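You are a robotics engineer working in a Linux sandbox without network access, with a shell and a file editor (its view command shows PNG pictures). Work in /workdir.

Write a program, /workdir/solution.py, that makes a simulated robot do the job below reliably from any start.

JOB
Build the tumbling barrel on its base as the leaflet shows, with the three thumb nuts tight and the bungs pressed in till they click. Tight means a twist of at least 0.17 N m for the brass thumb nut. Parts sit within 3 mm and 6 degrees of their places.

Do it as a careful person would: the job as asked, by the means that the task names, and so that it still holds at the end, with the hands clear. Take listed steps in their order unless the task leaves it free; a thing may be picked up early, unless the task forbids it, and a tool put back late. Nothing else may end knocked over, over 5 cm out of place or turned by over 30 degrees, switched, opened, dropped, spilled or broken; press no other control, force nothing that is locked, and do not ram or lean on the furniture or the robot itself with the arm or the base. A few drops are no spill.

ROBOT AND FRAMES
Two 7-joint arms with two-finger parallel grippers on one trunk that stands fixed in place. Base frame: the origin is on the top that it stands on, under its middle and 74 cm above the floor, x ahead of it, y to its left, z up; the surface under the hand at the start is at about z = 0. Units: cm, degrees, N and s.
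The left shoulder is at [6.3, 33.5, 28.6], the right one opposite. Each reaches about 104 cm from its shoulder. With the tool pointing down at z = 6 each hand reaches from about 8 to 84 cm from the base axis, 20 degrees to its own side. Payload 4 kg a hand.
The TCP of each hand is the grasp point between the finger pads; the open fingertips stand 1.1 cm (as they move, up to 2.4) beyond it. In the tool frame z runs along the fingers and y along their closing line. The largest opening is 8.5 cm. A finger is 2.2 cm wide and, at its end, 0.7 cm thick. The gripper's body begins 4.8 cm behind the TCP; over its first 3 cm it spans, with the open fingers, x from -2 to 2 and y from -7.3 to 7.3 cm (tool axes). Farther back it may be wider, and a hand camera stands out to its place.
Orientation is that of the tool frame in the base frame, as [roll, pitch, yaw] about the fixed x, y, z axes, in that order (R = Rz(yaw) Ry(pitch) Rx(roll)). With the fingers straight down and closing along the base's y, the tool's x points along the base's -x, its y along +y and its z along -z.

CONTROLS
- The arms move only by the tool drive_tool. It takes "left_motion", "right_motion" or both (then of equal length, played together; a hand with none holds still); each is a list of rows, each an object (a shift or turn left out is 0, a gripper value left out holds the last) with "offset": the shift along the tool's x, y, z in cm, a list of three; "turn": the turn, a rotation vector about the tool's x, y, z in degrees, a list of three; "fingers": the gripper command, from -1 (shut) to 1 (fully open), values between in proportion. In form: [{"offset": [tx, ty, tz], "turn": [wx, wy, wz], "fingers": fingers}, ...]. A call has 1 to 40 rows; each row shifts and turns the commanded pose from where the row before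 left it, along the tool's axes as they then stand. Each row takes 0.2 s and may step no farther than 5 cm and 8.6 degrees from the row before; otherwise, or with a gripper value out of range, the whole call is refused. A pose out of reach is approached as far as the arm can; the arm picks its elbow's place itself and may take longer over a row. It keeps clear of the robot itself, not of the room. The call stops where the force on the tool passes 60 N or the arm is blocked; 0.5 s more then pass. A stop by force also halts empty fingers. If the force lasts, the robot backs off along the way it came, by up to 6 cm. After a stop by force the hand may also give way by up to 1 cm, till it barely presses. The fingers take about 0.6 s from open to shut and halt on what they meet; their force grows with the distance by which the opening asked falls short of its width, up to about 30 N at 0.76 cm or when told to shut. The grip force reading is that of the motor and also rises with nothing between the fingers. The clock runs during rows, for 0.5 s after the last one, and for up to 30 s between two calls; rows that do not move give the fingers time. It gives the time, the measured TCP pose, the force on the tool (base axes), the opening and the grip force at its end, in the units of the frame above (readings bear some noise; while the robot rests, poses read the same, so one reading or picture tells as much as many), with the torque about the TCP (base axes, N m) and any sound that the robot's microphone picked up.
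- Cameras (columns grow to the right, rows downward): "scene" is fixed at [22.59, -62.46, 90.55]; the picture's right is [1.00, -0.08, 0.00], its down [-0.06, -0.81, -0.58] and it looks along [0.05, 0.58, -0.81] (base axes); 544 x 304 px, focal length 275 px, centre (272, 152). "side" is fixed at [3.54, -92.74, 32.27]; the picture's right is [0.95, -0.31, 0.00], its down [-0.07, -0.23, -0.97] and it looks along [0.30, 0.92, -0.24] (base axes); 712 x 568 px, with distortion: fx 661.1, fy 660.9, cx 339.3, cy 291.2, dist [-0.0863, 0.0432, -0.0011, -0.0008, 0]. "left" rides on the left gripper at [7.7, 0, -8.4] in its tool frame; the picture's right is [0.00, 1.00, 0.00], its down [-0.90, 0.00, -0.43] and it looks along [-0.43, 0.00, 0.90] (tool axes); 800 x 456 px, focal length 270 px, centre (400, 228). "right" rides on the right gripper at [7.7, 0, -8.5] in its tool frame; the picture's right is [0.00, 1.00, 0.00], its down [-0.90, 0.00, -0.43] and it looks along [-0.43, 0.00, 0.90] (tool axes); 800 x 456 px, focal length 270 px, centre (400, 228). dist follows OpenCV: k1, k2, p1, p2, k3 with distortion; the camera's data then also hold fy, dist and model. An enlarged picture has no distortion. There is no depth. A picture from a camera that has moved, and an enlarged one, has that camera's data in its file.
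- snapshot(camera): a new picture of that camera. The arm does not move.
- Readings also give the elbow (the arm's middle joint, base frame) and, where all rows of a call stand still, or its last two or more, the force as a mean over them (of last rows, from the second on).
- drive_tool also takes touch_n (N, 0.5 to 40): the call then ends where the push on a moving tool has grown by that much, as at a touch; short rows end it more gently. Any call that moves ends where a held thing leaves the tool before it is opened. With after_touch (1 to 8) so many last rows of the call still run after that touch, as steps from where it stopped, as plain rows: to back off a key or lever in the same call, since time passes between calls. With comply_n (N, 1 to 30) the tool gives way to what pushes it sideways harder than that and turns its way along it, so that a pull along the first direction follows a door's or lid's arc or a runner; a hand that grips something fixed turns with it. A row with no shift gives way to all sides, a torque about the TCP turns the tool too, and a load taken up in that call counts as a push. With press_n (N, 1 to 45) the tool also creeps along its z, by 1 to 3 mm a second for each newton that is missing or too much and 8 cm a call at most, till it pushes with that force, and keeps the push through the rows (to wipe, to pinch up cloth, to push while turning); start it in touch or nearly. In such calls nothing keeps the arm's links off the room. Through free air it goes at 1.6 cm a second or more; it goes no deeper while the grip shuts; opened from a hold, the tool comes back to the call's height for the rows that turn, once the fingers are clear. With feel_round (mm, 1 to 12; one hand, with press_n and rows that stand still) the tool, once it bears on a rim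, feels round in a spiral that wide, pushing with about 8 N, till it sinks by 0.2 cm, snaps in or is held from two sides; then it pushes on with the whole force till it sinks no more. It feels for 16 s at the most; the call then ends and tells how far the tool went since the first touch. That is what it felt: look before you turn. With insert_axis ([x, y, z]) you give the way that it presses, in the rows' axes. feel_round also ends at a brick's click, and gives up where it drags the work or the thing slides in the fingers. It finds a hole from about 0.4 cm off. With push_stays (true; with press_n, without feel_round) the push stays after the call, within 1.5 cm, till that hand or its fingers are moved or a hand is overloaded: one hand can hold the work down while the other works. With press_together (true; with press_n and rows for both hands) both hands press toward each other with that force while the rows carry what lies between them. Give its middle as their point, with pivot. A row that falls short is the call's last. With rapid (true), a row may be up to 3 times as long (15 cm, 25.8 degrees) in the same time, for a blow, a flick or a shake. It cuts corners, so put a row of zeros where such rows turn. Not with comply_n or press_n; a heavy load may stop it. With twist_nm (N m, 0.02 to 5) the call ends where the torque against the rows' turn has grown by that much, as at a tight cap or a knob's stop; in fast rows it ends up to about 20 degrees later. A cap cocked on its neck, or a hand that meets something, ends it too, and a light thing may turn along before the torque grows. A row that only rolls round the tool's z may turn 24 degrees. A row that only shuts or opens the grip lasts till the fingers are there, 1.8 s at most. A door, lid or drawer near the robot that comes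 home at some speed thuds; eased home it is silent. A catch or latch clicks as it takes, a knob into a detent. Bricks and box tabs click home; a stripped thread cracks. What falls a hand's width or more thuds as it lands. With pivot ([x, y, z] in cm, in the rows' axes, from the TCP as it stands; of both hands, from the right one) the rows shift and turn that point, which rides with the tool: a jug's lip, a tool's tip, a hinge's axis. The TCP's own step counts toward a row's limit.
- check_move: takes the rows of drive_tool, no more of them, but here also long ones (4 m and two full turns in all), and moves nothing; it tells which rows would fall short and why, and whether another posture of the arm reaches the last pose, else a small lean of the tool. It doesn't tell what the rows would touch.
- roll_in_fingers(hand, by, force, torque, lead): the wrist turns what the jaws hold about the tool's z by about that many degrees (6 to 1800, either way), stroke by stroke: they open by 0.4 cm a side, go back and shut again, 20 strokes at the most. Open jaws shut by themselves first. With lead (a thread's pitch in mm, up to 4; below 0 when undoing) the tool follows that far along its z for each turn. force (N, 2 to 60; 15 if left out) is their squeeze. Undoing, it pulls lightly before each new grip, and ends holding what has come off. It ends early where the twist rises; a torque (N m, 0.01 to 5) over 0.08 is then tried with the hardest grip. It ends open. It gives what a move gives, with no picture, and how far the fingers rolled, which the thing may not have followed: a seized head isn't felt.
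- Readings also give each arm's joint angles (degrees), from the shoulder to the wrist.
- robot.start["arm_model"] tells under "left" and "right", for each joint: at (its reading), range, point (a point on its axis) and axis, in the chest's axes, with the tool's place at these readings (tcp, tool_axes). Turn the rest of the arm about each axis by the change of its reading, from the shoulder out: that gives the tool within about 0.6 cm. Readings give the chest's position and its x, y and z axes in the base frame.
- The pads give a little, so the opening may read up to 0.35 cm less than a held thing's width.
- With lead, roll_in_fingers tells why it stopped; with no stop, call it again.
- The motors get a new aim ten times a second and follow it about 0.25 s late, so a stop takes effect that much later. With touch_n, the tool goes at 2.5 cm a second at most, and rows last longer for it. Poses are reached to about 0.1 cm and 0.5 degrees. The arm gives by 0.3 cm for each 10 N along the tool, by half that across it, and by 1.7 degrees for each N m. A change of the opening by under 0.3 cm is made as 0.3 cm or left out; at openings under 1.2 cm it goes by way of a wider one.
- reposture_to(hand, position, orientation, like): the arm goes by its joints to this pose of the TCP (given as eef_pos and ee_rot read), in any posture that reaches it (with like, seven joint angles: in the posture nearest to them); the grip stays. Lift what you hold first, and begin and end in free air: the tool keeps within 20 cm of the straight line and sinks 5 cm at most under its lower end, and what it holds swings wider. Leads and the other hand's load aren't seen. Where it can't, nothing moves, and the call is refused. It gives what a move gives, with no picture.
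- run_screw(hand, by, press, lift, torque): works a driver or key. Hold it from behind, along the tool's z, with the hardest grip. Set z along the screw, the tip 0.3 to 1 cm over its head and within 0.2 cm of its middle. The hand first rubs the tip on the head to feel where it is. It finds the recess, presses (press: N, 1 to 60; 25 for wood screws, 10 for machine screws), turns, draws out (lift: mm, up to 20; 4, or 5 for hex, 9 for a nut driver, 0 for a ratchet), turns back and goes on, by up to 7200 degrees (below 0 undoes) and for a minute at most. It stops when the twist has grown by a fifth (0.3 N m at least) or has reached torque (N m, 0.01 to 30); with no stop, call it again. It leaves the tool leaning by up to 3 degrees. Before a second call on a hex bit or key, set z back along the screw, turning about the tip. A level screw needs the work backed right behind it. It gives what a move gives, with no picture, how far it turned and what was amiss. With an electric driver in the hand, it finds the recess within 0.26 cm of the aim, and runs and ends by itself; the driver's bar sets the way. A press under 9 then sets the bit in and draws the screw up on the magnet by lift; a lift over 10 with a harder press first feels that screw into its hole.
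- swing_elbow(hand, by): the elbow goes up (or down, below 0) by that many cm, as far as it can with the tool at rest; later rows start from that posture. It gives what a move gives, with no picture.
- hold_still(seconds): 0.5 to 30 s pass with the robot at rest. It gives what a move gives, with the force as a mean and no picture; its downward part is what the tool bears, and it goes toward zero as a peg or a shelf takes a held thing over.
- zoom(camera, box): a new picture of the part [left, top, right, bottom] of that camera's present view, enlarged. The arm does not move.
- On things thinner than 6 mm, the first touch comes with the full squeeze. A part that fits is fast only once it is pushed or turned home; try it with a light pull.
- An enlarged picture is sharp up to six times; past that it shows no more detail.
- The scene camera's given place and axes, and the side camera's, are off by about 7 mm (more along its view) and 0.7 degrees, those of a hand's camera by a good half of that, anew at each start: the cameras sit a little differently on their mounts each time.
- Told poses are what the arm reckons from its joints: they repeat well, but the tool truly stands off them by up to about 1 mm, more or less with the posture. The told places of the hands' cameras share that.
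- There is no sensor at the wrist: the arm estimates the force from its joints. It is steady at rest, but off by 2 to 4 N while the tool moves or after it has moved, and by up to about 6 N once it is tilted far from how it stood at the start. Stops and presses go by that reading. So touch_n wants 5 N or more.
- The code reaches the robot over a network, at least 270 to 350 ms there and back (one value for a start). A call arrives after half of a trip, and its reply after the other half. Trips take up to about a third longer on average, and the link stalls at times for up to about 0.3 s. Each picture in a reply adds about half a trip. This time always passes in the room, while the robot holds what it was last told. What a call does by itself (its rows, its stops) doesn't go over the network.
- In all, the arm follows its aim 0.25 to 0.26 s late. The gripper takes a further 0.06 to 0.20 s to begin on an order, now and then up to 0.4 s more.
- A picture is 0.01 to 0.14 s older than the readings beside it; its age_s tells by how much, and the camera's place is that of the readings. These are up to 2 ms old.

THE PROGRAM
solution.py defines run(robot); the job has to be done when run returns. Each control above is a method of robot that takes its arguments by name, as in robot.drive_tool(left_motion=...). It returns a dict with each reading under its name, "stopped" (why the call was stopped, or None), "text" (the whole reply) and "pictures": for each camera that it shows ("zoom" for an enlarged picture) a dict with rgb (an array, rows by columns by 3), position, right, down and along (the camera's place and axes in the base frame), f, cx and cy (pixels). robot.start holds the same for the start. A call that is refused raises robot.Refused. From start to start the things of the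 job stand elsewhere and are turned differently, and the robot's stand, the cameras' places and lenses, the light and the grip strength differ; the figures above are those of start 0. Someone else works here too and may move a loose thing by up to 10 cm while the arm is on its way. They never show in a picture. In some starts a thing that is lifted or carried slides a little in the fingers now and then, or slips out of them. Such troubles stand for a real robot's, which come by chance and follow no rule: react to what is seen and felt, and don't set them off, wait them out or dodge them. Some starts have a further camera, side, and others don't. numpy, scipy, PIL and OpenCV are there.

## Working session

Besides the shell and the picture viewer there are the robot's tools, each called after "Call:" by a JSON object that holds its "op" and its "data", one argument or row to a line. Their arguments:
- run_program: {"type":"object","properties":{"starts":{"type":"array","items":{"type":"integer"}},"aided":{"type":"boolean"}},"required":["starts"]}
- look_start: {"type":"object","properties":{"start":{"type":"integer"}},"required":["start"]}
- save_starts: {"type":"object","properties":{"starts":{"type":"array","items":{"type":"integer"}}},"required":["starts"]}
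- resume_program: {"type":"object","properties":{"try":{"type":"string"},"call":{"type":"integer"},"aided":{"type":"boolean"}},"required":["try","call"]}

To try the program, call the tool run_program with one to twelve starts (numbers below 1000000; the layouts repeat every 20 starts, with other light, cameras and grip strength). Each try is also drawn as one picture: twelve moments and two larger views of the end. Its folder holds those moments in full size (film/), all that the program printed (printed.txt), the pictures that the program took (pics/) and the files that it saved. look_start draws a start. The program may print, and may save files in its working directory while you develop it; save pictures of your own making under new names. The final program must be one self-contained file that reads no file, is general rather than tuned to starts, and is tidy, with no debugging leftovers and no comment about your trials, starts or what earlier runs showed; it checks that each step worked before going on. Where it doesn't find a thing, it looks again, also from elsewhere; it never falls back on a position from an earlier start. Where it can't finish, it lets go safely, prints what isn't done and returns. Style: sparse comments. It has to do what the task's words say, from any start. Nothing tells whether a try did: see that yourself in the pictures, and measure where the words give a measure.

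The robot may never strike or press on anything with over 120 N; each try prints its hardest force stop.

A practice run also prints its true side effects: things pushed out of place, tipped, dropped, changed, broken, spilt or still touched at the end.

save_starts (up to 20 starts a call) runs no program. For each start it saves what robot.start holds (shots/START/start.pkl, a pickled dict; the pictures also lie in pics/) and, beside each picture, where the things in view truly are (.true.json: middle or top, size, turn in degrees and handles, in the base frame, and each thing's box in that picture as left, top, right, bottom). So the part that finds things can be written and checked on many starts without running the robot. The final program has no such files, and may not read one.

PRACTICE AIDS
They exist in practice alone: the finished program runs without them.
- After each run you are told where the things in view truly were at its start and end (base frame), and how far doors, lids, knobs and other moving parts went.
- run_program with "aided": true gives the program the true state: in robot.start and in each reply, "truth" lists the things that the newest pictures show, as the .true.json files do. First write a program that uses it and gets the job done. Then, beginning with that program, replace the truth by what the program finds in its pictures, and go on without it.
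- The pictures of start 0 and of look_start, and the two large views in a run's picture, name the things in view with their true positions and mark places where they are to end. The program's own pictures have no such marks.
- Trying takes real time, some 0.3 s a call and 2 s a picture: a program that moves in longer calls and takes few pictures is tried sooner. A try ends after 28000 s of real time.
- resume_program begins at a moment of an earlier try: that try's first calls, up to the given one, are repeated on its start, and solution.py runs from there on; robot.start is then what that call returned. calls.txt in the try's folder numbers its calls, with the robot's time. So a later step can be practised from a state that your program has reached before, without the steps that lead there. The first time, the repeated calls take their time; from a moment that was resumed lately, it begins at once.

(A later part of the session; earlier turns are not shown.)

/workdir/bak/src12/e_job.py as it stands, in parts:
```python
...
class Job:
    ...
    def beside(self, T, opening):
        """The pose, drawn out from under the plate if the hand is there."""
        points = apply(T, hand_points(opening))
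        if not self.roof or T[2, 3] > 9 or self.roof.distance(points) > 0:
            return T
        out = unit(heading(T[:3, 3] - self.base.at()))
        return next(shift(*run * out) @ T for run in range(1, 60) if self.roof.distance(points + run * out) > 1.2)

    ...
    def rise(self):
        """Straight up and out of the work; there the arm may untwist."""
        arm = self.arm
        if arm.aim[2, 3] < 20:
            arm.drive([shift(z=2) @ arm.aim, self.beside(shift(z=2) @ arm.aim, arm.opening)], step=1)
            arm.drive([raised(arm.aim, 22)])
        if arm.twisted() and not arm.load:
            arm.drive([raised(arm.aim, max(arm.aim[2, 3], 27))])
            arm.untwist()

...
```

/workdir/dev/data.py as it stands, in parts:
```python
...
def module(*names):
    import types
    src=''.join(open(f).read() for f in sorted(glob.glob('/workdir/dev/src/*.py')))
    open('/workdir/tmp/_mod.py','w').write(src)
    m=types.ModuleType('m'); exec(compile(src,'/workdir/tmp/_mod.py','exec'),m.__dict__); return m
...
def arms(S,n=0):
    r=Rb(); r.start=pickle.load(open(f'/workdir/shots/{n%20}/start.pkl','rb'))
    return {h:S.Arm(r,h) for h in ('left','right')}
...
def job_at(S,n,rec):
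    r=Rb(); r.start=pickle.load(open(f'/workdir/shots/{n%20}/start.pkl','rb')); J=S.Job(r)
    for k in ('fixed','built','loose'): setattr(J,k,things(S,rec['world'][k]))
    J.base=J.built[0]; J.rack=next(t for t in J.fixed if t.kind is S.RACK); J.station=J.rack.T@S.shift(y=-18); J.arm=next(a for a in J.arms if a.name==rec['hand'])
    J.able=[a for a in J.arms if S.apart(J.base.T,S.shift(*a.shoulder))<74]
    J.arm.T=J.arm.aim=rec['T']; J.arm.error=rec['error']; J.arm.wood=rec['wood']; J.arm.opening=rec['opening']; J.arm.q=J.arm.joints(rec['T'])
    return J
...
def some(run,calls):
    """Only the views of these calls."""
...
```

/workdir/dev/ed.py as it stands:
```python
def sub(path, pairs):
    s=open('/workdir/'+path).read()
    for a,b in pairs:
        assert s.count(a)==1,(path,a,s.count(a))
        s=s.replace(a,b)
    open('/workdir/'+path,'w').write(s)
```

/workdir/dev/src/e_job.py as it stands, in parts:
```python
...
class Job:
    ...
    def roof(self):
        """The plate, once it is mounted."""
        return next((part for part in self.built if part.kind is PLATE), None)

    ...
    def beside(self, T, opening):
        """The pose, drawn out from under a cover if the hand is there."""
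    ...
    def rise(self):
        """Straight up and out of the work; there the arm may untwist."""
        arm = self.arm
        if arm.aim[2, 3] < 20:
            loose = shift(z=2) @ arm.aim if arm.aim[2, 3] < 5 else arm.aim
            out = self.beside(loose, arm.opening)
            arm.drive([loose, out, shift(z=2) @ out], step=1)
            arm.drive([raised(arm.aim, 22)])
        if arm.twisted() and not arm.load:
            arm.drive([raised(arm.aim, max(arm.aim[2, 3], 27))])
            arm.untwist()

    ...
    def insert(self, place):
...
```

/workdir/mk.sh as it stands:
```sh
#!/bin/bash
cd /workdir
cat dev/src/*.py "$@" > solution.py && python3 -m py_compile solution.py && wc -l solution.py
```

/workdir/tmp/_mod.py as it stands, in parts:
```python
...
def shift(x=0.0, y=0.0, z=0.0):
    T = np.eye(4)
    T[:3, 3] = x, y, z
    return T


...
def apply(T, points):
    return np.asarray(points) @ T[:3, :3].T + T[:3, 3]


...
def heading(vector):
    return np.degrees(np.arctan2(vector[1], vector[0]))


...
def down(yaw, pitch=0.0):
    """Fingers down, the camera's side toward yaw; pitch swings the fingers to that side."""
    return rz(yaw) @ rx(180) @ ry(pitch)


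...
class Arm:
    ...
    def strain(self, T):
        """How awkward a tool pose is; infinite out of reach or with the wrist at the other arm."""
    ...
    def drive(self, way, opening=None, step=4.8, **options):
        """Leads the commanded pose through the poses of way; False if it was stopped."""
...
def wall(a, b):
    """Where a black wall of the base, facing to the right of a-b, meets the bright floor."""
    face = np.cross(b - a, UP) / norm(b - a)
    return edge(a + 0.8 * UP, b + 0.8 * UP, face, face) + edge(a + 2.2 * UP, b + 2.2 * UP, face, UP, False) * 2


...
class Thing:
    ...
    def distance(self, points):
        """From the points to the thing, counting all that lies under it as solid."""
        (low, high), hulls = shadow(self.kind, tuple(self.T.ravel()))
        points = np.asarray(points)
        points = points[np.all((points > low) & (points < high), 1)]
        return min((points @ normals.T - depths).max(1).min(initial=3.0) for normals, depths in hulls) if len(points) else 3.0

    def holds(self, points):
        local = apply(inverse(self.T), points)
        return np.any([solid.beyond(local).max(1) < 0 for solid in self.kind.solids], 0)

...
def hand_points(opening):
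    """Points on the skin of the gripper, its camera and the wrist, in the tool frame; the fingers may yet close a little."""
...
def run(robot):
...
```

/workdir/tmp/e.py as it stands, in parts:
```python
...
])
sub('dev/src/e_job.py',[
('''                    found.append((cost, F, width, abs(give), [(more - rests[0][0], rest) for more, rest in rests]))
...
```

```bash
cd /workdir && cat > dev/t4.py <<'E'
from data import *
import time,itertools,collections
S=module(); run,call=sys.argv[1],int(sys.argv[2])
d=next(iter(some(run,range(call,call+3)).values())); J=job_at(S,int(run[9:]),d); J.columns=J.fixed[:3]; J.leaflet=L=J.fixed[4]
J.loose=[]; arm=J.arms[0]; wall=next(t for t in J.fixed if t.kind is S.WALL)
for x,z in ((6,20),(13.4,18.4),(10,17),(9.6,15),(7.3,15)):
    p=S.apply(L.T,[x,0.3+1.9,z]); print(x,z)
    for pitch in (-75,-60,-45,-30,30,45,60,75):
        row=[]
        for yaw in (-45,-30,-15,0,15,30):
            T=S.shift(*p)@S.down(S.heading(-L.T[:3,2])+yaw+180*(pitch<0),pitch)@S.shift(z=-2.2); P=S.apply(T,S.hand_points(3.8))
            row.append(('s' if arm.strain(T)==np.inf else '.')+('b' if P[:,2].min()<0.03 else '.')+('w' if wall.distance(P)<-0.3 else '.')+str(sum(not L.holds(P+h*S.UP).any() for h in (0,1.7,3.4,5.1)))) 
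        print('  ',pitch,' '.join(row))
E
cd dev && python3 t4.py 054_start27 70
```

```text
6 20
   -75 .b.0 .b.0 .b.0 .b.0 sb.0 sbw1
   -60 .b.0 .b.0 .b.0 .b.0 .b.0 sbw1
   -45 ...0 ...0 ...0 ...0 ...0 ..w0
   -30 ...0 ...0 ...0 ...0 ...0 ...0
   30 ...0 ...0 ...0 ...0 ...0 ...0
   45 ...0 ...0 ...0 ...0 ...0 ..w0
   60 ...0 ...0 ...0 ...0 ...0 s.w1
   75 .b.0 .b.0 .b.0 .b.0 sb.0 sbw1
13.4 18.4
   -75 .b.0 .b.0 .b.4 sb.4 sbw4 sbw4
   -60 .b.0 .b.0 .b.3 .b.4 sbw4 sbw4
   -45 ...0 ...0 ...0 ...3 ..w4 s.w4
   -30 ...0 ...0 ...0 ...1 ..w2 ..w3
   30 ...0 ...0 ...0 ...0 ..w0 ..w0
   45 ...0 ...0 ...0 ...0 ..w1 s.w2
   60 ...0 ...0 ...3 ...4 s.w4 s.w4
   75 .b.0 .b.0 .b.4 sb.4 sbw4 sbw4
10 17
   -75 .b.0 .b.0 .b.0 .b.1 sbw3 sbw4
   -60 .b.0 .b.0 .b.0 .b.0 .bw3 sbw4
   -45 ...0 ...0 ...0 ...0 ...0 s.w1
   -30 ...0 ...0 ...0 ...0 ...0 ..w0
   30 ...0 ...0 ...0 ...0 ...0 ..w0
   45 ...0 ...0 ...0 ...0 ...0 s.w0
   60 ...0 ...0 ...0 ...0 ..w0 s.w1
   75 .b.0 .b.0 .b.0 .b.1 sbw3 sbw4
9.6 15
   -75 .b.0 .b.0 .b.0 .b.0 sbw2 sbw4
   -60 .b.0 .b.0 .b.0 .b.0 .b.1 sbw3
   -45 ...0 ...0 ...0 ...0 ...0 ..w1
   -30 ...0 ...0 ...0 ...0 ...0 ..w0
   30 ...0 ...0 ...0 ...0 ...0 ..w0
   45 ...0 ...0 ...0 ...0 ...0 ..w0
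   60 ...0 ...0 ...0 ...0 ...0 s.w1
   75 .b.0 .b.0 .b.0 .b.0 sbw2 sbw4
7.3 15
   -75 .b.0 .b.0 .b.0 .b.0 sb.0 sbw1
   -60 .b.0 .b.0 .b.0 .b.0 .b.0 sbw0
   -45 ...0 ...0 ...0 ...0 ...0 ..w0
   -30 ...0 ...0 ...0 ...0 ...0 ...0
   30 ...0 ...0 ...0 ...0 ...0 ...0
   45 ...0 ...0 ...0 ...0 ...0 ..w0
   60 ...0 ...0 ...0 ...0 ...0 s.w0
   75 .b.0 .b.0 .b.0 .b.0 sb.0 sbw1
```

```bash
cd /workdir && cp bak/src12/* dev/src/ && python3 - <<'E'
import sys; sys.path.insert(0,'dev')
from ed import sub
sub('dev/src/e_job.py',[
("""        if not self.roof or T[2, 3] > 9 or self.roof.distance(points) > 0:
""","""        if not self.roof or T[2, 3] > 10 or self.roof.distance(points) > 0:
"""),
("""            arm.drive([shift(z=2) @ arm.aim, self.beside(shift(z=2) @ arm.aim, arm.opening)], step=1)
""","""            loose = shift(z=2) @ arm.aim if arm.aim[2, 3] < 5 else arm.aim
            out = self.beside(loose, arm.opening)
            arm.drive([loose, out, shift(z=2) @ out], step=1)
"""),
])
E
cat dev/drop.py; cat dev/rep.py; ./mk.sh && (time timeout 500 python3 dev/mock.py 3 2>&1 | tail -5)
```

```text
_P = dict(axle=0.5, vane=0.35, stave=0.3, tube=0.35, plate=0.5, nut=0.25, bung=0.25)
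_run2, _mount, _N = run, Job.mount, [0]
def _go_on(self, kind, place):
    _N[0] += 1
    if _CALLS[0] > 1300: raise Trouble('call cap')
    try:
        _mount(self, kind, place)
    except Trouble as e:
        print('GAVE UP', kind.name, e); _log('GAVE UP', kind.name, e, [(t['centre'], t['tilt']) for t in _TRUTH[0] or [] if kind.name in t['name']])
        raise
Job.mount = _go_on
def run(robot):
    rng = np.random.default_rng(int(abs(robot.start['pictures']['scene']['position'][0]) * 1e4) + 1)
    f, seen = robot.drive_tool, set()
    def g(**kw):
        job = _JOB[0]
        if _CALLS[0] > 1600: raise SystemExit('call cap')
        key = 'left_motion' if 'left_motion' in kw else 'right_motion'
        rows = kw[key]
        if job and job.arm.load and len(kw) == 1 and len(rows) > 5 and _TAG[0] == 'insert' and _N[0] not in seen:
            seen.add(_N[0])
            if rng.random() < _P[job.arm.load.kind.name]:
                k = int(rng.integers(1, len(rows)))
                rows = rows[:k + 2] + [{} for _ in range(max(0, k + 2 - len(rows)))]
                rows[k]['fingers'] = float((job.arm.opening + 0.8) / 4.26 - 1)
                _log('DROPPED', job.arm.load.kind.name, 'row', k, 'of', len(kw[key]))
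                f(**{key: rows})
                r = f(**{key: [{}, {}, {'fingers': -1}, {}, {}]})
                r['stopped'] = 'dropped'
                return r
        return f(**kw)
    robot.drive_tool = g
    _run2(robot)
"""rep.py runglob: one line for each mount with a setback"""
import sys,glob,re
for run in sorted(glob.glob('/workdir/runs/'+sys.argv[1])):
    try: L=open(run+'/log.txt').read().split('===== mount ')
    except FileNotFoundError: continue
    print('##',run.split('/')[-1],open(run+'/printed.txt').read().strip().split('\n')[-1][:110])
    for i,m in enumerate(L[1:]):
        if '!!!' not in m and 'search' not in m: continue
        calls=re.findall(r'^  #(\d+)',m,re.M); ev=[]
        for l in m.split('\n'):
            if l.startswith('DROPPED'): e='DROP'
            elif l.startswith('!!!') and not l.startswith(('!!! mount','!!! restage')): e='!'+' '.join(l.split()[3:]).replace('it slipped out of the fingers','slip').replace('the ','').replace('it ','')
            elif l.startswith('> search'): e='S'
            elif l.startswith('> take'): w=re.search(r'take (\w+) (\[.*?\]) yaw \S+ lean (\S+)',l); e='T(%s%s,%.0f)'%('' if m.startswith(w[1]) else w[1],re.sub(r'\s+',',',re.sub(r'\.\d*','',w[2]).strip('[ ]')),float(w[3]))
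            elif l.startswith('  -> examine False'): e='x'
            elif l.startswith('  -> restage False'): e='noplan'
            elif l.startswith('> put_down'): e='P'
            elif l.startswith('GAVE UP'): e='GAVE-UP:'+l[8:70]
            else: continue
            if ev and ev[-1][0]==e: ev[-1][1]+=1
            else: ev.append([e,1])
        s=' '.join(e+('*%d'%n if n>1 else '') for e,n in ev)
        print(' ',i,m.split()[0],calls[0] if calls else '',calls[-1] if calls else '',s if len(s)<330 else s[:220]+' ... '+s[-110:])
1817 solution.py
[ WARN:0@0.647] global loadsave.cpp:1617 imencodeWithMetadata Unsupported depth image for selected encoder is fallbacked to CV_8U.
The barrel is built.
3 clock 1012 real 155 []
real	2m35.442s
user	3m30.081s
sys	0m0.738s
```

```bash
cd /workdir && cp solution.py bak/solution_clean2.py && mkdir -p bak/src13 && cp dev/src/* bak/src13/ && ./mk.sh dev/dbg.py && df -h /workdir | tail -1
```

```text
1904 solution.py
/dev/vda        252G   21G   61G  26% /
```

Call:
{"op": "run_program", "data": {
  "starts": [312,313,314,315,316,317,318,319,320,321,322,323]
}}

```text
start 312: the program ran to its end; ended at 1657 s after 509 calls; force stops 0; side effects: none; picture: runs/055_start312/film.png
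truly, at the start (base frame, cm): wooden stave middle [26.5, 8.0, 5.6], turned -90.0 degrees; wooden stave middle [30.5, 8.0, 5.6], turned -90.0 degrees; wooden stave middle [34.5, 8.0, 5.6], turned -90.0 degrees; wooden stave middle [38.5, 8.0, 5.6], turned -90.0 degrees; wooden stave middle [42.5, 8.0, 5.6], turned -90.0 degrees; wooden stave middle [46.5, 8.0, 5.6], turned -90.0 degrees; blue vane middle [26.5, 17.5, 5.5], turned -90.0 degrees; blue vane middle [31.0, 17.5, 5.5], turned -90.0 degrees; blue vane middle [35.5, 17.5, 5.5], turned -90.0 degrees; six-sided axle middle [44.0, 17.5, 7.6], turned -90.0 degrees; spacer tube middle [29.5, 24.4, 5.6], turned -90.0 degrees; spacer tube middle [36.5, 24.4, 5.6], turned -90.0 degrees; spacer tube middle [43.5, 24.4, 5.6], turned -90.0 degrees; green end plate middle [26.1, -37.1, 1.9], turned 79.0 degrees; brass thumb nut middle [20.1, -13.3, 0.8], turned 63.0 degrees; orange bung middle [47.2, -34.3, 1.6], turned -156.0 degrees
truly, at the end (base frame, cm): wooden stave middle [39.4, -14.8, 5.8], turned -149.0 degrees; wooden stave middle [33.8, -14.9, 5.8], turned 151.0 degrees; wooden stave middle [30.9, -10.0, 5.8], turned 91.0 degrees; wooden stave middle [33.6, -5.2, 5.8], turned 30.0 degrees; wooden stave middle [39.2, -5.1, 5.8], turned -29.0 degrees; wooden stave middle [42.1, -9.9, 5.8], turned -89.0 degrees; blue vane middle [36.6, -13.2, 5.7], turned -89.0 degrees; blue vane middle [33.7, -8.5, 5.7], turned -29.0 degrees; blue vane middle [39.3, -8.4, 5.7], turned 31.0 degrees; six-sided axle middle [36.5, -10.0, 7.8], turned -180.0 degrees; spacer tube middle [43.9, -14.2, 5.8], turned -119.0 degrees; spacer tube middle [29.2, -14.4, 5.8], turned 151.0 degrees; spacer tube middle [36.4, -1.5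, 5.8], turned -164.0 degrees; green end plate middle [36.4, -10.1, 11.9], turned 151.0 degrees; brass thumb nut middle [43.9, -14.2, 12.4], turned -132.0 degrees; orange bung middle [33.3, -11.9, 12.1], turned -81.0 degrees
The barrel is built.

start 313: the program ran to its end; ended at 2459 s after 752 calls; force stops 0; side effects: none; picture: runs/055_start313/film.png
truly, at the start (base frame, cm): wooden stave middle [26.5, 28.0, 5.6], turned -90.0 degrees; wooden stave middle [30.5, 28.0, 5.6], turned -90.0 degrees; wooden stave middle [34.5, 28.0, 5.6], turned -90.0 degrees; wooden stave middle [38.5, 28.0, 5.6], turned -90.0 degrees; wooden stave middle [42.5, 28.0, 5.6], turned -90.0 degrees; wooden stave middle [46.5, 28.0, 5.6], turned -90.0 degrees; blue vane middle [26.5, 37.5, 5.5], turned -90.0 degrees; blue vane middle [31.0, 37.5, 5.5], turned -90.0 degrees; blue vane middle [35.5, 37.5, 5.5], turned -90.0 degrees; six-sided axle middle [44.0, 37.5, 7.6], turned -90.0 degrees; spacer tube middle [29.5, 44.4, 5.6], turned -90.0 degrees; spacer tube middle [36.5, 44.4, 5.6], turned -90.0 degrees; spacer tube middle [43.5, 44.4, 5.6], turned -90.0 degrees; green end plate middle [16.7, -14.8, 1.9], turned -78.0 degrees; brass thumb nut middle [49.5, 18.8, 0.8], turned 78.0 degrees; orange bung middle [38.1, -18.0, 1.2], turned -27.0 degrees
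truly, at the end (base frame, cm): wooden stave middle [33.8, 14.9, 5.8], turned 30.0 degrees; wooden stave middle [39.2, 5.1, 5.8], turned -150.0 degrees; wooden stave middle [42.1, 9.9, 5.8], turned -90.0 degrees; wooden stave middle [39.3, 14.8, 5.8], turned -30.0 degrees; wooden stave middle [33.6, 5.2, 5.8], turned 149.0 degrees; wooden stave middle [30.9, 10.0, 5.8], turned 90.0 degrees; blue vane middle [39.3, 11.6, 5.7], turned -150.0 degrees; blue vane middle [36.5, 6.8, 5.7], turned 90.0 degrees; blue vane middle [33.7, 11.6, 5.7], turned 150.0 degrees; six-sided axle middle [36.4, 10.0, 7.8], turned -120.0 degrees; spacer tube middle [43.8, 5.7, 5.8], turned -75.0 degrees; spacer tube middle [29.1, 5.7, 5.8], turned -75.0 degrees; spacer tube middle [36.5, 18.5, 5.8], turned 165.0 degrees; green end plate middle [36.5, 9.9, 11.9], turned -90.0 degrees; brass thumb nut middle [36.5, 18.5, 12.4], turned 76.0 degrees; orange bung middle [36.5, 13.5, 12.1], turned -76.0 degrees
vane: it slipped out of the fingers
vane: it slipped out of the fingers
vane: it slipped out of the fingers
The barrel is built.

start 314: the program ran to its end; ended at 1687 s after 531 calls; force stops 0; side effects: none; picture: runs/055_start314/film.png
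truly, at the start (base frame, cm): wooden stave middle [26.5, -2.0, 5.6], turned -90.0 degrees; wooden stave middle [30.5, -2.0, 5.6], turned -90.0 degrees; wooden stave middle [34.5, -2.0, 5.6], turned -90.0 degrees; wooden stave middle [38.5, -2.0, 5.6], turned -90.0 degrees; wooden stave middle [42.5, -2.0, 5.6], turned -90.0 degrees; wooden stave middle [46.5, -2.0, 5.6], turned -90.0 degrees; blue vane middle [26.5, 7.5, 5.5], turned -90.0 degrees; blue vane middle [31.0, 7.5, 5.5], turned -90.0 degrees; blue vane middle [35.5, 7.5, 5.5], turned -90.0 degrees; six-sided axle middle [44.0, 7.5, 7.6], turned -90.0 degrees; spacer tube middle [29.5, 14.4, 5.6], turned -90.0 degrees; spacer tube middle [36.5, 14.4, 5.6], turned -90.0 degrees; spacer tube middle [43.5, 14.4, 5.6], turned -90.0 degrees; green end plate middle [23.9, -49.6, 1.9], turned 12.0 degrees; brass thumb nut middle [57.4, -49.0, 0.8], turned -104.0 degrees; orange bung middle [22.4, -21.7, 1.2], turned -71.0 degrees
truly, at the end (base frame, cm): wooden stave middle [39.1, -25.0, 5.8], turned -152.0 degrees; wooden stave middle [33.5, -24.9, 5.8], turned 148.0 degrees; wooden stave middle [30.9, -20.0, 5.8], turned 88.0 degrees; wooden stave middle [33.8, -15.2, 5.8], turned 28.0 degrees; wooden stave middle [39.3, -15.3, 5.8], turned -32.0 degrees; wooden stave middle [42.0, -20.2, 5.8], turned -92.0 degrees; blue vane middle [36.4, -23.4, 5.7], turned -92.0 degrees; blue vane middle [33.7, -18.5, 5.7], turned -32.0 degrees; blue vane middle [39.3, -18.6, 5.7], turned 28.0 degrees; six-sided axle middle [36.5, -20.2, 7.8], turned -61.0 degrees; spacer tube middle [43.7, -24.6, 5.8], turned 163.0 degrees; spacer tube middle [29.0, -24.2, 5.8], turned -122.0 degrees; spacer tube middle [36.7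, -11.7, 5.8], turned -47.0 degrees; green end plate middle [36.5, -20.1, 11.9], turned 28.0 degrees; brass thumb nut middle [29.0, -24.2, 12.4], turned 63.0 degrees; orange bung middle [39.6, -22.0, 12.1], turned 42.0 degrees
The barrel is built.

start 315: the program ran to its end; ended at 1841 s after 569 calls; force stops 0; side effects: none; picture: runs/055_start315/film.png
truly, at the start (base frame, cm): wooden stave middle [26.5, 8.0, 5.6], turned -90.0 degrees; wooden stave middle [30.5, 8.0, 5.6], turned -90.0 degrees; wooden stave middle [34.5, 8.0, 5.6], turned -90.0 degrees; wooden stave middle [38.5, 8.0, 5.6], turned -90.0 degrees; wooden stave middle [42.5, 8.0, 5.6], turned -90.0 degrees; wooden stave middle [46.5, 8.0, 5.6], turned -90.0 degrees; blue vane middle [26.5, 17.5, 5.5], turned -90.0 degrees; blue vane middle [31.0, 17.5, 5.5], turned -90.0 degrees; blue vane middle [35.5, 17.5, 5.5], turned -90.0 degrees; six-sided axle middle [44.0, 17.5, 7.6], turned -90.0 degrees; spacer tube middle [29.5, 24.4, 5.6], turned -90.0 degrees; spacer tube middle [36.5, 24.4, 5.6], turned -90.0 degrees; spacer tube middle [43.5, 24.4, 5.6], turned -90.0 degrees; green end plate middle [30.1, -32.3, 1.9], turned -89.0 degrees; brass thumb nut middle [27.2, -49.3, 0.8], turned -21.0 degrees; orange bung middle [50.3, -48.7, 1.5], turned 80.0 degrees
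truly, at the end (base frame, cm): wooden stave middle [39.3, -14.5, 5.8], turned -148.0 degrees; wooden stave middle [33.7, -14.6, 5.8], turned 152.0 degrees; wooden stave middle [30.8, -9.9, 5.8], turned 91.0 degrees; wooden stave middle [33.4, -5.0, 5.8], turned 31.0 degrees; wooden stave middle [39.0, -4.8, 5.8], turned -28.0 degrees; wooden stave middle [42.0, -9.6, 5.8], turned -88.0 degrees; blue vane middle [36.4, -13.0, 5.7], turned -88.0 degrees; blue vane middle [33.5, -8.2, 5.7], turned -28.0 degrees; blue vane middle [39.1, -8.1, 5.7], turned 32.0 degrees; six-sided axle middle [36.3, -9.7, 7.8], turned -178.0 degrees; spacer tube middle [43.8, -13.8, 5.8], turned -28.0 degrees; spacer tube middle [29.1, -14.2, 5.8], turned 152.0 degrees; spacer tube middle [36.1, -1.3, 5.8], turned -163.0 degrees; green end plate middle [36.4, -9.8, 11.9], turned -88.0 degrees; brass thumb nut middle [43.8, -13.8, 12.4], turned 170.0 degrees; orange bung middle [33.3, -11.6, 12.1], turned 100.0 degrees
nut: it does not sit in its place
The barrel is built.

start 316: the program ran to its end; ended at 2047 s after 686 calls; force stops 0; side effects: none; picture: runs/055_start316/film.png
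truly, at the start (base frame, cm): wooden stave middle [16.5, 8.0, 5.6], turned -90.0 degrees; wooden stave middle [20.5, 8.0, 5.6], turned -90.0 degrees; wooden stave middle [24.5, 8.0, 5.6], turned -90.0 degrees; wooden stave middle [28.5, 8.0, 5.6], turned -90.0 degrees; wooden stave middle [32.5, 8.0, 5.6], turned -90.0 degrees; wooden stave middle [36.5, 8.0, 5.6], turned -90.0 degrees; blue vane middle [16.5, 17.5, 5.5], turned -90.0 degrees; blue vane middle [21.0, 17.5, 5.5], turned -90.0 degrees; blue vane middle [25.5, 17.5, 5.5], turned -90.0 degrees; six-sided axle middle [34.0, 17.5, 7.6], turned -90.0 degrees; spacer tube middle [19.5, 24.4, 5.6], turned -90.0 degrees; spacer tube middle [26.5, 24.4, 5.6], turned -90.0 degrees; spacer tube middle [33.5, 24.4, 5.6], turned -90.0 degrees; green end plate middle [21.6, -31.3, 1.9], turned -90.0 degrees; brass thumb nut middle [14.2, -51.1, 0.8], turned 116.0 degrees; orange bung middle [39.7, -20.3, 1.2], turned 79.0 degrees
truly, at the end (base frame, cm): wooden stave middle [29.3, -14.8, 5.8], turned -150.0 degrees; wooden stave middle [23.7, -14.8, 5.8], turned 150.0 degrees; wooden stave middle [20.9, -10.0, 5.8], turned 89.0 degrees; wooden stave middle [23.7, -5.2, 5.8], turned 30.0 degrees; wooden stave middle [29.3, -5.2, 5.8], turned -30.0 degrees; wooden stave middle [32.1, -10.1, 5.8], turned -90.0 degrees; blue vane middle [23.7, -8.4, 5.7], turned 150.0 degrees; blue vane middle [26.5, -13.3, 5.7], turned -91.0 degrees; blue vane middle [29.3, -8.4, 5.7], turned 30.0 degrees; six-sided axle middle [26.5, -10.0, 7.8], turned 0.0 degrees; spacer tube middle [19.1, -14.2, 5.8], turned 164.0 degrees; spacer tube middle [26.6, -1.5, 5.8], turned 0.0 degrees; spacer tube middle [33.8, -14.3, 5.8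], turned -30.0 degrees; green end plate middle [26.4, -10.1, 11.9], turned -90.0 degrees; brass thumb nut middle [33.8, -14.3, 12.4], turned -74.0 degrees; orange bung middle [26.4, -6.5, 12.1], turned 82.0 degrees
stave: it slipped out of the fingers
nut: it slipped out of the fingers
nut: it slipped out of the fingers
nut: it slipped out of the fingers
bung: it slipped out of the fingers
The barrel is built.

start 317: the program ran to its end; ended at 3701 s after 1011 calls; force stops 0; side effects: none; picture: runs/055_start317/film.png
truly, at the start (base frame, cm): wooden stave middle [26.5, 8.0, 5.6], turned -90.0 degrees; wooden stave middle [30.5, 8.0, 5.6], turned -90.0 degrees; wooden stave middle [34.5, 8.0, 5.6], turned -90.0 degrees; wooden stave middle [38.5, 8.0, 5.6], turned -90.0 degrees; wooden stave middle [42.5, 8.0, 5.6], turned -90.0 degrees; wooden stave middle [46.5, 8.0, 5.6], turned -90.0 degrees; blue vane middle [26.5, 17.5, 5.5], turned -90.0 degrees; blue vane middle [31.0, 17.5, 5.5], turned -90.0 degrees; blue vane middle [35.5, 17.5, 5.5], turned -90.0 degrees; six-sided axle middle [44.0, 17.5, 7.6], turned -90.0 degrees; spacer tube middle [29.5, 24.4, 5.6], turned -90.0 degrees; spacer tube middle [36.5, 24.4, 5.6], turned -90.0 degrees; spacer tube middle [43.5, 24.4, 5.6], turned -90.0 degrees; green end plate middle [27.1, -42.3, 1.9], turned 64.0 degrees; brass thumb nut middle [49.2, -43.6, 1.2], turned 89.0 degrees; orange bung middle [55.0, -40.3, 1.2], turned 0.0 degrees
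truly, at the end (base frame, cm): wooden stave middle [39.3, -14.8, 5.8], turned -150.0 degrees; wooden stave middle [33.5, -14.9, 5.8], turned 150.0 degrees; wooden stave middle [30.8, -10.1, 5.8], turned 90.0 degrees; wooden stave middle [33.5, -5.2, 5.8], turned 30.0 degrees; wooden stave middle [39.1, -5.2, 5.8], turned -30.0 degrees; wooden stave middle [42.0, -10.0, 5.8], turned -89.0 degrees; blue vane middle [36.4, -13.3, 5.7], turned -90.0 degrees; blue vane middle [33.6, -8.5, 5.7], turned -30.0 degrees; blue vane middle [39.2, -8.5, 5.7], turned 30.0 degrees; six-sided axle middle [36.4, -10.1, 7.8], turned -120.0 degrees; spacer tube middle [43.7, -14.2, 5.8], turned -30.0 degrees; spacer tube middle [29.1, -14.3, 5.8], turned 60.0 degrees; spacer tube middle [36.3, -1.5, 5.8], turned -90.0 degrees; green end plate middle [36.4, -10.0, 11.9], turned 150.0 degrees; brass thumb nut middle [29.0, -14.3, 12.4], turned 154.0 degrees; orange bung middle [55.0, -40.3, 1.2], turned 0.0 degrees
Stopped: no nut is to be found.
Not mounted: nut, bung, bung, bung.

start 318: the program ran to its end; ended at 1802 s after 560 calls; force stops 0; side effects: none; picture: runs/055_start318/film.png
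truly, at the start (base frame, cm): wooden stave middle [21.5, -7.0, 5.6], turned -90.0 degrees; wooden stave middle [25.5, -7.0, 5.6], turned -90.0 degrees; wooden stave middle [29.5, -7.0, 5.6], turned -90.0 degrees; wooden stave middle [33.5, -7.0, 5.6], turned -90.0 degrees; wooden stave middle [37.5, -7.0, 5.6], turned -90.0 degrees; wooden stave middle [41.5, -7.0, 5.6], turned -90.0 degrees; blue vane middle [21.5, 2.5, 5.5], turned -90.0 degrees; blue vane middle [26.0, 2.5, 5.5], turned -90.0 degrees; blue vane middle [30.5, 2.5, 5.5], turned -90.0 degrees; six-sided axle middle [39.0, 2.5, 7.6], turned -90.0 degrees; spacer tube middle [24.5, 9.4, 5.6], turned -90.0 degrees; spacer tube middle [31.5, 9.4, 5.6], turned -90.0 degrees; spacer tube middle [38.5, 9.4, 5.6], turned -90.0 degrees; green end plate middle [14.6, -51.5, 1.9], turned -176.0 degrees; brass thumb nut middle [12.2, -27.9, 0.8], turned 161.0 degrees; orange bung middle [51.0, -57.4, 1.2], turned -148.0 degrees
truly, at the end (base frame, cm): wooden stave middle [34.0, -29.9, 5.8], turned -151.0 degrees; wooden stave middle [28.5, -29.8, 5.8], turned 149.0 degrees; wooden stave middle [25.8, -24.8, 5.8], turned 89.0 degrees; wooden stave middle [28.6, -20.1, 5.8], turned 29.0 degrees; wooden stave middle [34.3, -20.2, 5.8], turned -31.0 degrees; wooden stave middle [37.0, -25.0, 5.8], turned -91.0 degrees; blue vane middle [31.3, -28.2, 5.7], turned 90.0 degrees; blue vane middle [28.7, -23.4, 5.7], turned -31.0 degrees; blue vane middle [34.2, -23.4, 5.7], turned 29.0 degrees; six-sided axle middle [31.4, -24.9, 7.8], turned -121.0 degrees; spacer tube middle [38.6, -29.4, 5.8], turned 179.0 degrees; spacer tube middle [24.0, -29.1, 5.8], turned -120.0 degrees; spacer tube middle [31.5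, -16.5, 5.8], turned -30.0 degrees; green end plate middle [31.4, -25.0, 11.9], turned -91.0 degrees; brass thumb nut middle [38.7, -29.3, 12.4], turned -76.0 degrees; orange bung middle [31.5, -21.4, 12.1], turned -20.0 degrees
The barrel is built.

start 319: the program ran to its end; ended at 1625 s after 494 calls; force stops 0; side effects: none; picture: runs/055_start319/film.png
truly, at the start (base frame, cm): wooden stave middle [26.5, 8.0, 5.6], turned -90.0 degrees; wooden stave middle [30.5, 8.0, 5.6], turned -90.0 degrees; wooden stave middle [34.5, 8.0, 5.6], turned -90.0 degrees; wooden stave middle [38.5, 8.0, 5.6], turned -90.0 degrees; wooden stave middle [42.5, 8.0, 5.6], turned -90.0 degrees; wooden stave middle [46.5, 8.0, 5.6], turned -90.0 degrees; blue vane middle [26.5, 17.5, 5.5], turned -90.0 degrees; blue vane middle [31.0, 17.5, 5.5], turned -90.0 degrees; blue vane middle [35.5, 17.5, 5.5], turned -90.0 degrees; six-sided axle middle [44.0, 17.5, 7.6], turned -90.0 degrees; spacer tube middle [29.5, 24.4, 5.6], turned -90.0 degrees; spacer tube middle [36.5, 24.4, 5.6], turned -90.0 degrees; spacer tube middle [43.5, 24.4, 5.6], turned -90.0 degrees; green end plate middle [23.6, -34.9, 1.9], turned 166.0 degrees; brass thumb nut middle [29.3, -54.6, 0.8], turned 31.0 degrees; orange bung middle [63.9, -41.6, 1.2], turned 124.0 degrees
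truly, at the end (base frame, cm): wooden stave middle [39.3, -14.9, 5.8], turned -150.0 degrees; wooden stave middle [33.6, -14.9, 5.8], turned 150.0 degrees; wooden stave middle [30.9, -10.0, 5.8], turned 90.0 degrees; wooden stave middle [33.7, -5.2, 5.8], turned 30.0 degrees; wooden stave middle [39.2, -5.3, 5.8], turned -31.0 degrees; wooden stave middle [42.1, -10.2, 5.8], turned -90.0 degrees; blue vane middle [36.5, -13.3, 5.7], turned -91.0 degrees; blue vane middle [33.7, -8.5, 5.7], turned -30.0 degrees; blue vane middle [39.3, -8.5, 5.7], turned 29.0 degrees; six-sided axle middle [36.5, -10.1, 7.8], turned -120.0 degrees; spacer tube middle [43.8, -14.4, 5.8], turned -121.0 degrees; spacer tube middle [29.0, -14.3, 5.8], turned 60.0 degrees; spacer tube middle [36.6, -1.6, 5.8], turned -90.0 degrees; green end plate middle [36.5, -10.1, 11.9], turned 150.0 degrees; brass thumb nut middle [43.8, -14.4, 12.4], turned -178.0 degrees; orange bung middle [36.6, -6.5, 12.1], turned -76.0 degrees
The barrel is built.

start 320: the program ran to its end; ended at 1835 s after 575 calls; force stops 0; side effects: none; picture: runs/055_start320/film.png
truly, at the start (base frame, cm): wooden stave middle [21.5, 18.0, 5.6], turned -90.0 degrees; wooden stave middle [25.5, 18.0, 5.6], turned -90.0 degrees; wooden stave middle [29.5, 18.0, 5.6], turned -90.0 degrees; wooden stave middle [33.5, 18.0, 5.6], turned -90.0 degrees; wooden stave middle [37.5, 18.0, 5.6], turned -90.0 degrees; wooden stave middle [41.5, 18.0, 5.6], turned -90.0 degrees; blue vane middle [21.5, 27.5, 5.5], turned -90.0 degrees; blue vane middle [26.0, 27.5, 5.5], turned -90.0 degrees; blue vane middle [30.5, 27.5, 5.5], turned -90.0 degrees; six-sided axle middle [39.0, 27.5, 7.6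], turned -90.0 degrees; spacer tube middle [24.5, 34.4, 5.6], turned -90.0 degrees; spacer tube middle [31.5, 34.4, 5.6], turned -90.0 degrees; spacer tube middle [38.5, 34.4, 5.6], turned -90.0 degrees; green end plate middle [23.4, -25.3, 1.9], turned -86.0 degrees; brass thumb nut middle [54.3, -25.1, 0.8], turned 86.0 degrees; orange bung middle [43.5, -43.7, 1.2], turned 137.0 degrees
truly, at the end (base frame, cm): wooden stave middle [37.2, -0.1, 5.8], turned -91.0 degrees; wooden stave middle [34.4, -4.9, 5.8], turned -151.0 degrees; wooden stave middle [28.7, -4.9, 5.8], turned 149.0 degrees; wooden stave middle [26.0, 0.1, 5.8], turned 89.0 degrees; wooden stave middle [28.9, 4.8, 5.8], turned 29.0 degrees; wooden stave middle [34.5, 4.7, 5.8], turned -31.0 degrees; blue vane middle [31.6, -3.3, 5.7], turned -90.0 degrees; blue vane middle [34.4, 1.5, 5.7], turned 29.0 degrees; blue vane middle [28.8, 1.6, 5.7], turned -31.0 degrees; six-sided axle middle [31.6, -0.1, 7.8], turned 179.0 degrees; spacer tube middle [31.7, 8.4, 5.8], turned -16.0 degrees; spacer tube middle [38.9, -4.4, 5.8], turned -46.0 degrees; spacer tube middle [24.2, -4.2, 5.8], turned 119.0 degrees; green end plate middle [31.6, -0.2, 11.9], turned -91.0 degrees; brass thumb nut middle [38.9, -4.4, 12.4], turned -45.0 degrees; orange bung middle [28.5, -1.9, 12.1], turned -115.0 degrees
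The barrel is built.

start 321: the program ran to its end; ended at 1709 s after 536 calls; force stops 0; side effects: none; picture: runs/055_start321/film.png
truly, at the start (base frame, cm): wooden stave middle [26.5, -12.0, 5.6], turned -90.0 degrees; wooden stave middle [30.5, -12.0, 5.6], turned -90.0 degrees; wooden stave middle [34.5, -12.0, 5.6], turned -90.0 degrees; wooden stave middle [38.5, -12.0, 5.6], turned -90.0 degrees; wooden stave middle [42.5, -12.0, 5.6], turned -90.0 degrees; wooden stave middle [46.5, -12.0, 5.6], turned -90.0 degrees; blue vane middle [26.5, -2.5, 5.5], turned -90.0 degrees; blue vane middle [31.0, -2.5, 5.5], turned -90.0 degrees; blue vane middle [35.5, -2.5, 5.5], turned -90.0 degrees; six-sided axle middle [44.0, -2.5, 7.6], turned -90.0 degrees; spacer tube middle [29.5, 4.4, 5.6], turned -90.0 degrees; spacer tube middle [36.5, 4.4, 5.6], turned -90.0 degrees; spacer tube middle [43.5, 4.4, 5.6], turned -90.0 degrees; green end plate middle [22.4, -56.4, 1.9], turned -65.0 degrees; brass thumb nut middle [39.7, -68.5, 0.8], turned 93.0 degrees; orange bung middle [61.4, -57.0, 1.2], turned 146.0 degrees
truly, at the end (base frame, cm): wooden stave middle [39.2, -34.9, 5.8], turned -150.0 degrees; wooden stave middle [33.6, -34.9, 5.8], turned 149.0 degrees; wooden stave middle [30.8, -30.0, 5.8], turned 89.0 degrees; wooden stave middle [33.7, -25.2, 5.8], turned 30.0 degrees; wooden stave middle [39.3, -25.3, 5.8], turned -30.0 degrees; wooden stave middle [42.0, -30.1, 5.8], turned -90.0 degrees; blue vane middle [36.4, -33.3, 5.7], turned 90.0 degrees; blue vane middle [33.7, -28.4, 5.7], turned 150.0 degrees; blue vane middle [39.2, -28.5, 5.7], turned -150.0 degrees; six-sided axle middle [36.4, -30.0, 7.8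], turned -120.0 degrees; spacer tube middle [43.7, -34.3, 5.8], turned 179.0 degrees; spacer tube middle [29.0, -34.2, 5.8], turned -106.0 degrees; spacer tube middle [36.5, -21.5, 5.8], turned -45.0 degrees; green end plate middle [36.3, -30.0, 11.9], turned 30.0 degrees; brass thumb nut middle [29.0, -34.2, 12.4], turned -170.0 degrees; orange bung middle [39.4, -31.8, 12.1], turned -164.0 degrees
The barrel is built.

start 322: the program ran to its end; ended at 1824 s after 606 calls; force stops 0; side effects: none; picture: runs/055_start322/film.png
truly, at the start (base frame, cm): wooden stave middle [21.5, -47.0, 5.6], turned -90.0 degrees; wooden stave middle [25.5, -47.0, 5.6], turned -90.0 degrees; wooden stave middle [29.5, -47.0, 5.6], turned -90.0 degrees; wooden stave middle [33.5, -47.0, 5.6], turned -90.0 degrees; wooden stave middle [37.5, -47.0, 5.6], turned -90.0 degrees; wooden stave middle [41.5, -47.0, 5.6], turned -90.0 degrees; blue vane middle [21.5, -37.5, 5.5], turned -90.0 degrees; blue vane middle [26.0, -37.5, 5.5], turned -90.0 degrees; blue vane middle [30.5, -37.5, 5.5], turned -90.0 degrees; six-sided axle middle [39.0, -37.5, 7.6], turned -90.0 degrees; spacer tube middle [24.5, -30.6, 5.6], turned -90.0 degrees; spacer tube middle [31.5, -30.6, 5.6], turned -90.0 degrees; spacer tube middle [38.5, -30.6, 5.6], turned -90.0 degrees; green end plate middle [10.8, -92.5, 1.9], turned -129.0 degrees; brass thumb nut middle [29.5, -89.3, 0.8], turned -61.0 degrees; orange bung middle [45.8, -92.9, 1.2], turned -83.0 degrees
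truly, at the end (base frame, cm): wooden stave middle [37.1, -64.9, 5.8], turned -90.0 degrees; wooden stave middle [34.4, -69.8, 5.8], turned -150.0 degrees; wooden stave middle [28.7, -69.9, 5.8], turned 150.0 degrees; wooden stave middle [25.9, -65.0, 5.8], turned 90.0 degrees; wooden stave middle [28.7, -60.2, 5.8], turned 30.0 degrees; wooden stave middle [34.2, -60.2, 5.8], turned -30.0 degrees; blue vane middle [34.3, -63.4, 5.7], turned 30.0 degrees; blue vane middle [28.7, -63.4, 5.7], turned 151.0 degrees; blue vane middle [31.5, -68.2, 5.7], turned -90.0 degrees; six-sided axle middle [31.4, -65.0, 7.8], turned -179.0 degrees; spacer tube middle [31.4, -56.5, 5.8], turned -30.0 degrees; spacer tube middle [38.9, -69.2, 5.8], turned -61.0 degrees; spacer tube middle [24.1, -69.3, 5.8], turned 120.0 degrees; green end plate middle [31.5, -65.1, 11.9], turned -90.0 degrees; brass thumb nut middle [31.5, -56.5, 12.4], turned 8.0 degrees; orange bung middle [28.4, -66.9, 12.1], turned -171.0 degrees
bung: it has moved
The barrel is built.

start 323: the program ran to its end; ended at 1696 s after 540 calls; force stops 0; side effects: none; picture: runs/055_start323/film.png
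truly, at the start (base frame, cm): wooden stave middle [21.5, 8.0, 5.6], turned -90.0 degrees; wooden stave middle [25.5, 8.0, 5.6], turned -90.0 degrees; wooden stave middle [29.5, 8.0, 5.6], turned -90.0 degrees; wooden stave middle [33.5, 8.0, 5.6], turned -90.0 degrees; wooden stave middle [37.5, 8.0, 5.6], turned -90.0 degrees; wooden stave middle [41.5, 8.0, 5.6], turned -90.0 degrees; blue vane middle [21.5, 17.5, 5.5], turned -90.0 degrees; blue vane middle [26.0, 17.5, 5.5], turned -90.0 degrees; blue vane middle [30.5, 17.5, 5.5], turned -90.0 degrees; six-sided axle middle [39.0, 17.5, 7.6], turned -90.0 degrees; spacer tube middle [24.5, 24.4, 5.6], turned -90.0 degrees; spacer tube middle [31.5, 24.4, 5.6], turned -90.0 degrees; spacer tube middle [38.5, 24.4, 5.6], turned -90.0 degrees; green end plate middle [22.9, -33.0, 1.9], turned -98.0 degrees; brass thumb nut middle [39.6, -32.8, 0.9], turned -135.0 degrees; orange bung middle [44.7, -13.0, 1.2], turned -123.0 degrees
truly, at the end (base frame, cm): wooden stave middle [34.4, -14.8, 5.8], turned -150.0 degrees; wooden stave middle [28.7, -14.9, 5.8], turned 150.0 degrees; wooden stave middle [25.9, -9.9, 5.8], turned 90.0 degrees; wooden stave middle [28.7, -5.2, 5.8], turned 30.0 degrees; wooden stave middle [34.3, -5.2, 5.8], turned -30.0 degrees; wooden stave middle [37.1, -10.0, 5.8], turned -90.0 degrees; blue vane middle [34.3, -8.4, 5.7], turned 30.0 degrees; blue vane middle [31.5, -13.2, 5.7], turned -90.0 degrees; blue vane middle [28.7, -8.4, 5.7], turned -30.0 degrees; six-sided axle middle [31.5, -10.0, 7.8], turned -120.0 degrees; spacer tube middle [31.5, -1.5, 5.8], turned 0.0 degrees; spacer tube middle [38.8, -14.3, 5.8], turned -120.0 degrees; spacer tube middle [24.2, -14.2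, 5.8], turned 134.0 degrees; green end plate middle [31.5, -10.1, 11.9], turned -90.0 degrees; brass thumb nut middle [24.1, -14.2, 12.4], turned -17.0 degrees; orange bung middle [34.6, -11.9, 12.1], turned -12.0 degrees
The barrel is built.
```

```bash
cd /workdir; python3 dev/rep.py '055*'; grep -n "loose\|=====" runs/055_start317/log.txt | cut -c1-400 | tail -8; grep -n "  loose" runs/055_start317/log.txt | cut -c1-400
```

```text
## 055_start312 The barrel is built.
## 055_start313 The barrel is built.
  3 vane 96 365 T(30,37,0,0) !slip S T(32,31,2,90) P T(65,48,1,90) P !slip S T(60,39,0,90) P x S T(65,56,0,89) P x S T(64,-28,0,90) P x S T(23,-44,0,90) P x S T(64,-21,0,90) P !slip S T(61,-18,0,90) P T(60,-20,-0,0)
## 055_start314 The barrel is built.
## 055_start315 The barrel is built.
  14 nut 321 385 T(47,-26,0,2) !does not sin its place*2 T(35,-46,-0,1)
## 055_start316 The barrel is built.
  8 stave 199 240 T(20,7,0,0) !slip S T(20,8,0,5)
  15 nut 380 522 T(25,-59,-0,0) !slip S T(31,-50,-0,2) !slip S T(24,-35,1,180) P T(54,-40,1,90) P T(54,-40,1,90) P T(54,-48,-0,0) !slip S T(54,-47,-0,0)
  18 bung 597 638 T(40,-30,0,18) P !slip S T(34,-28,-0,0)
## 055_start317 Not mounted: nut, bung, bung, bung.
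  15 nut 357 597 x S x S x S x S x S x S x S x S x S x S*2 x S*8 T(49,-43,0,0)
  16 nut 598 1011 x S x S x S x S x S x S x S x S x S x S*2 x S*9 x S x S x S x S*4 x S x S*4 x S*4 x S x S x
## 055_start318 The barrel is built.
  16 nut 410 462 S T(12,-27,-0,0) P T(51,5,0,0)
## 055_start319 The barrel is built.
## 055_start320 The barrel is built.
## 055_start321 The barrel is built.
## 055_start322 The barrel is built.
  19 bung 519 606 T(55,-110,-0,0) P T(31,-94,-0,0) !has moved x S T(29,-101,-0,0) P T(27,-94,-0,0)
## 055_start323 The barrel is built.
346:===== mount stave [ 2.8  -4.85  0.8 ] yaw -150.0 lean 0.0 cpu 57
379:===== mount tube [0.  8.5 0.8] yaw 90.0 lean 0.0 cpu 62
406:===== mount tube [-7.36 -4.25  0.8 ] yaw -150.0 lean 0.0 cpu 66
436:===== mount tube [ 7.36 -4.25  0.8 ] yaw -30.0 lean 0.0 cpu 72
468:===== mount plate [ 0.  0. 10.] yaw 0.0 lean 0.0 cpu 76
505:===== mount nut [ 0.   8.5 11.6] yaw 90.0 lean 0.0 cpu 85
544:===== mount nut [-7.36 -4.25 11.6 ] yaw -150.0 lean 0.0 cpu 90
802:===== mount nut [ 7.36 -4.25 11.6 ] yaw -30.0 lean 0.0 cpu 392
28:  loose [('plate', [27.7, -41.7]), ('nut', [47.2, -27.0]), ('nut', [50.5, -38.3]), ('nut', [49.3, -43.9]), ('bung', [54.8, -40.0]), ('bung', [58.0, -54.3]), ('bung', [51.4, -38.1]), ('bung', [41.1, -59.4])]
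```

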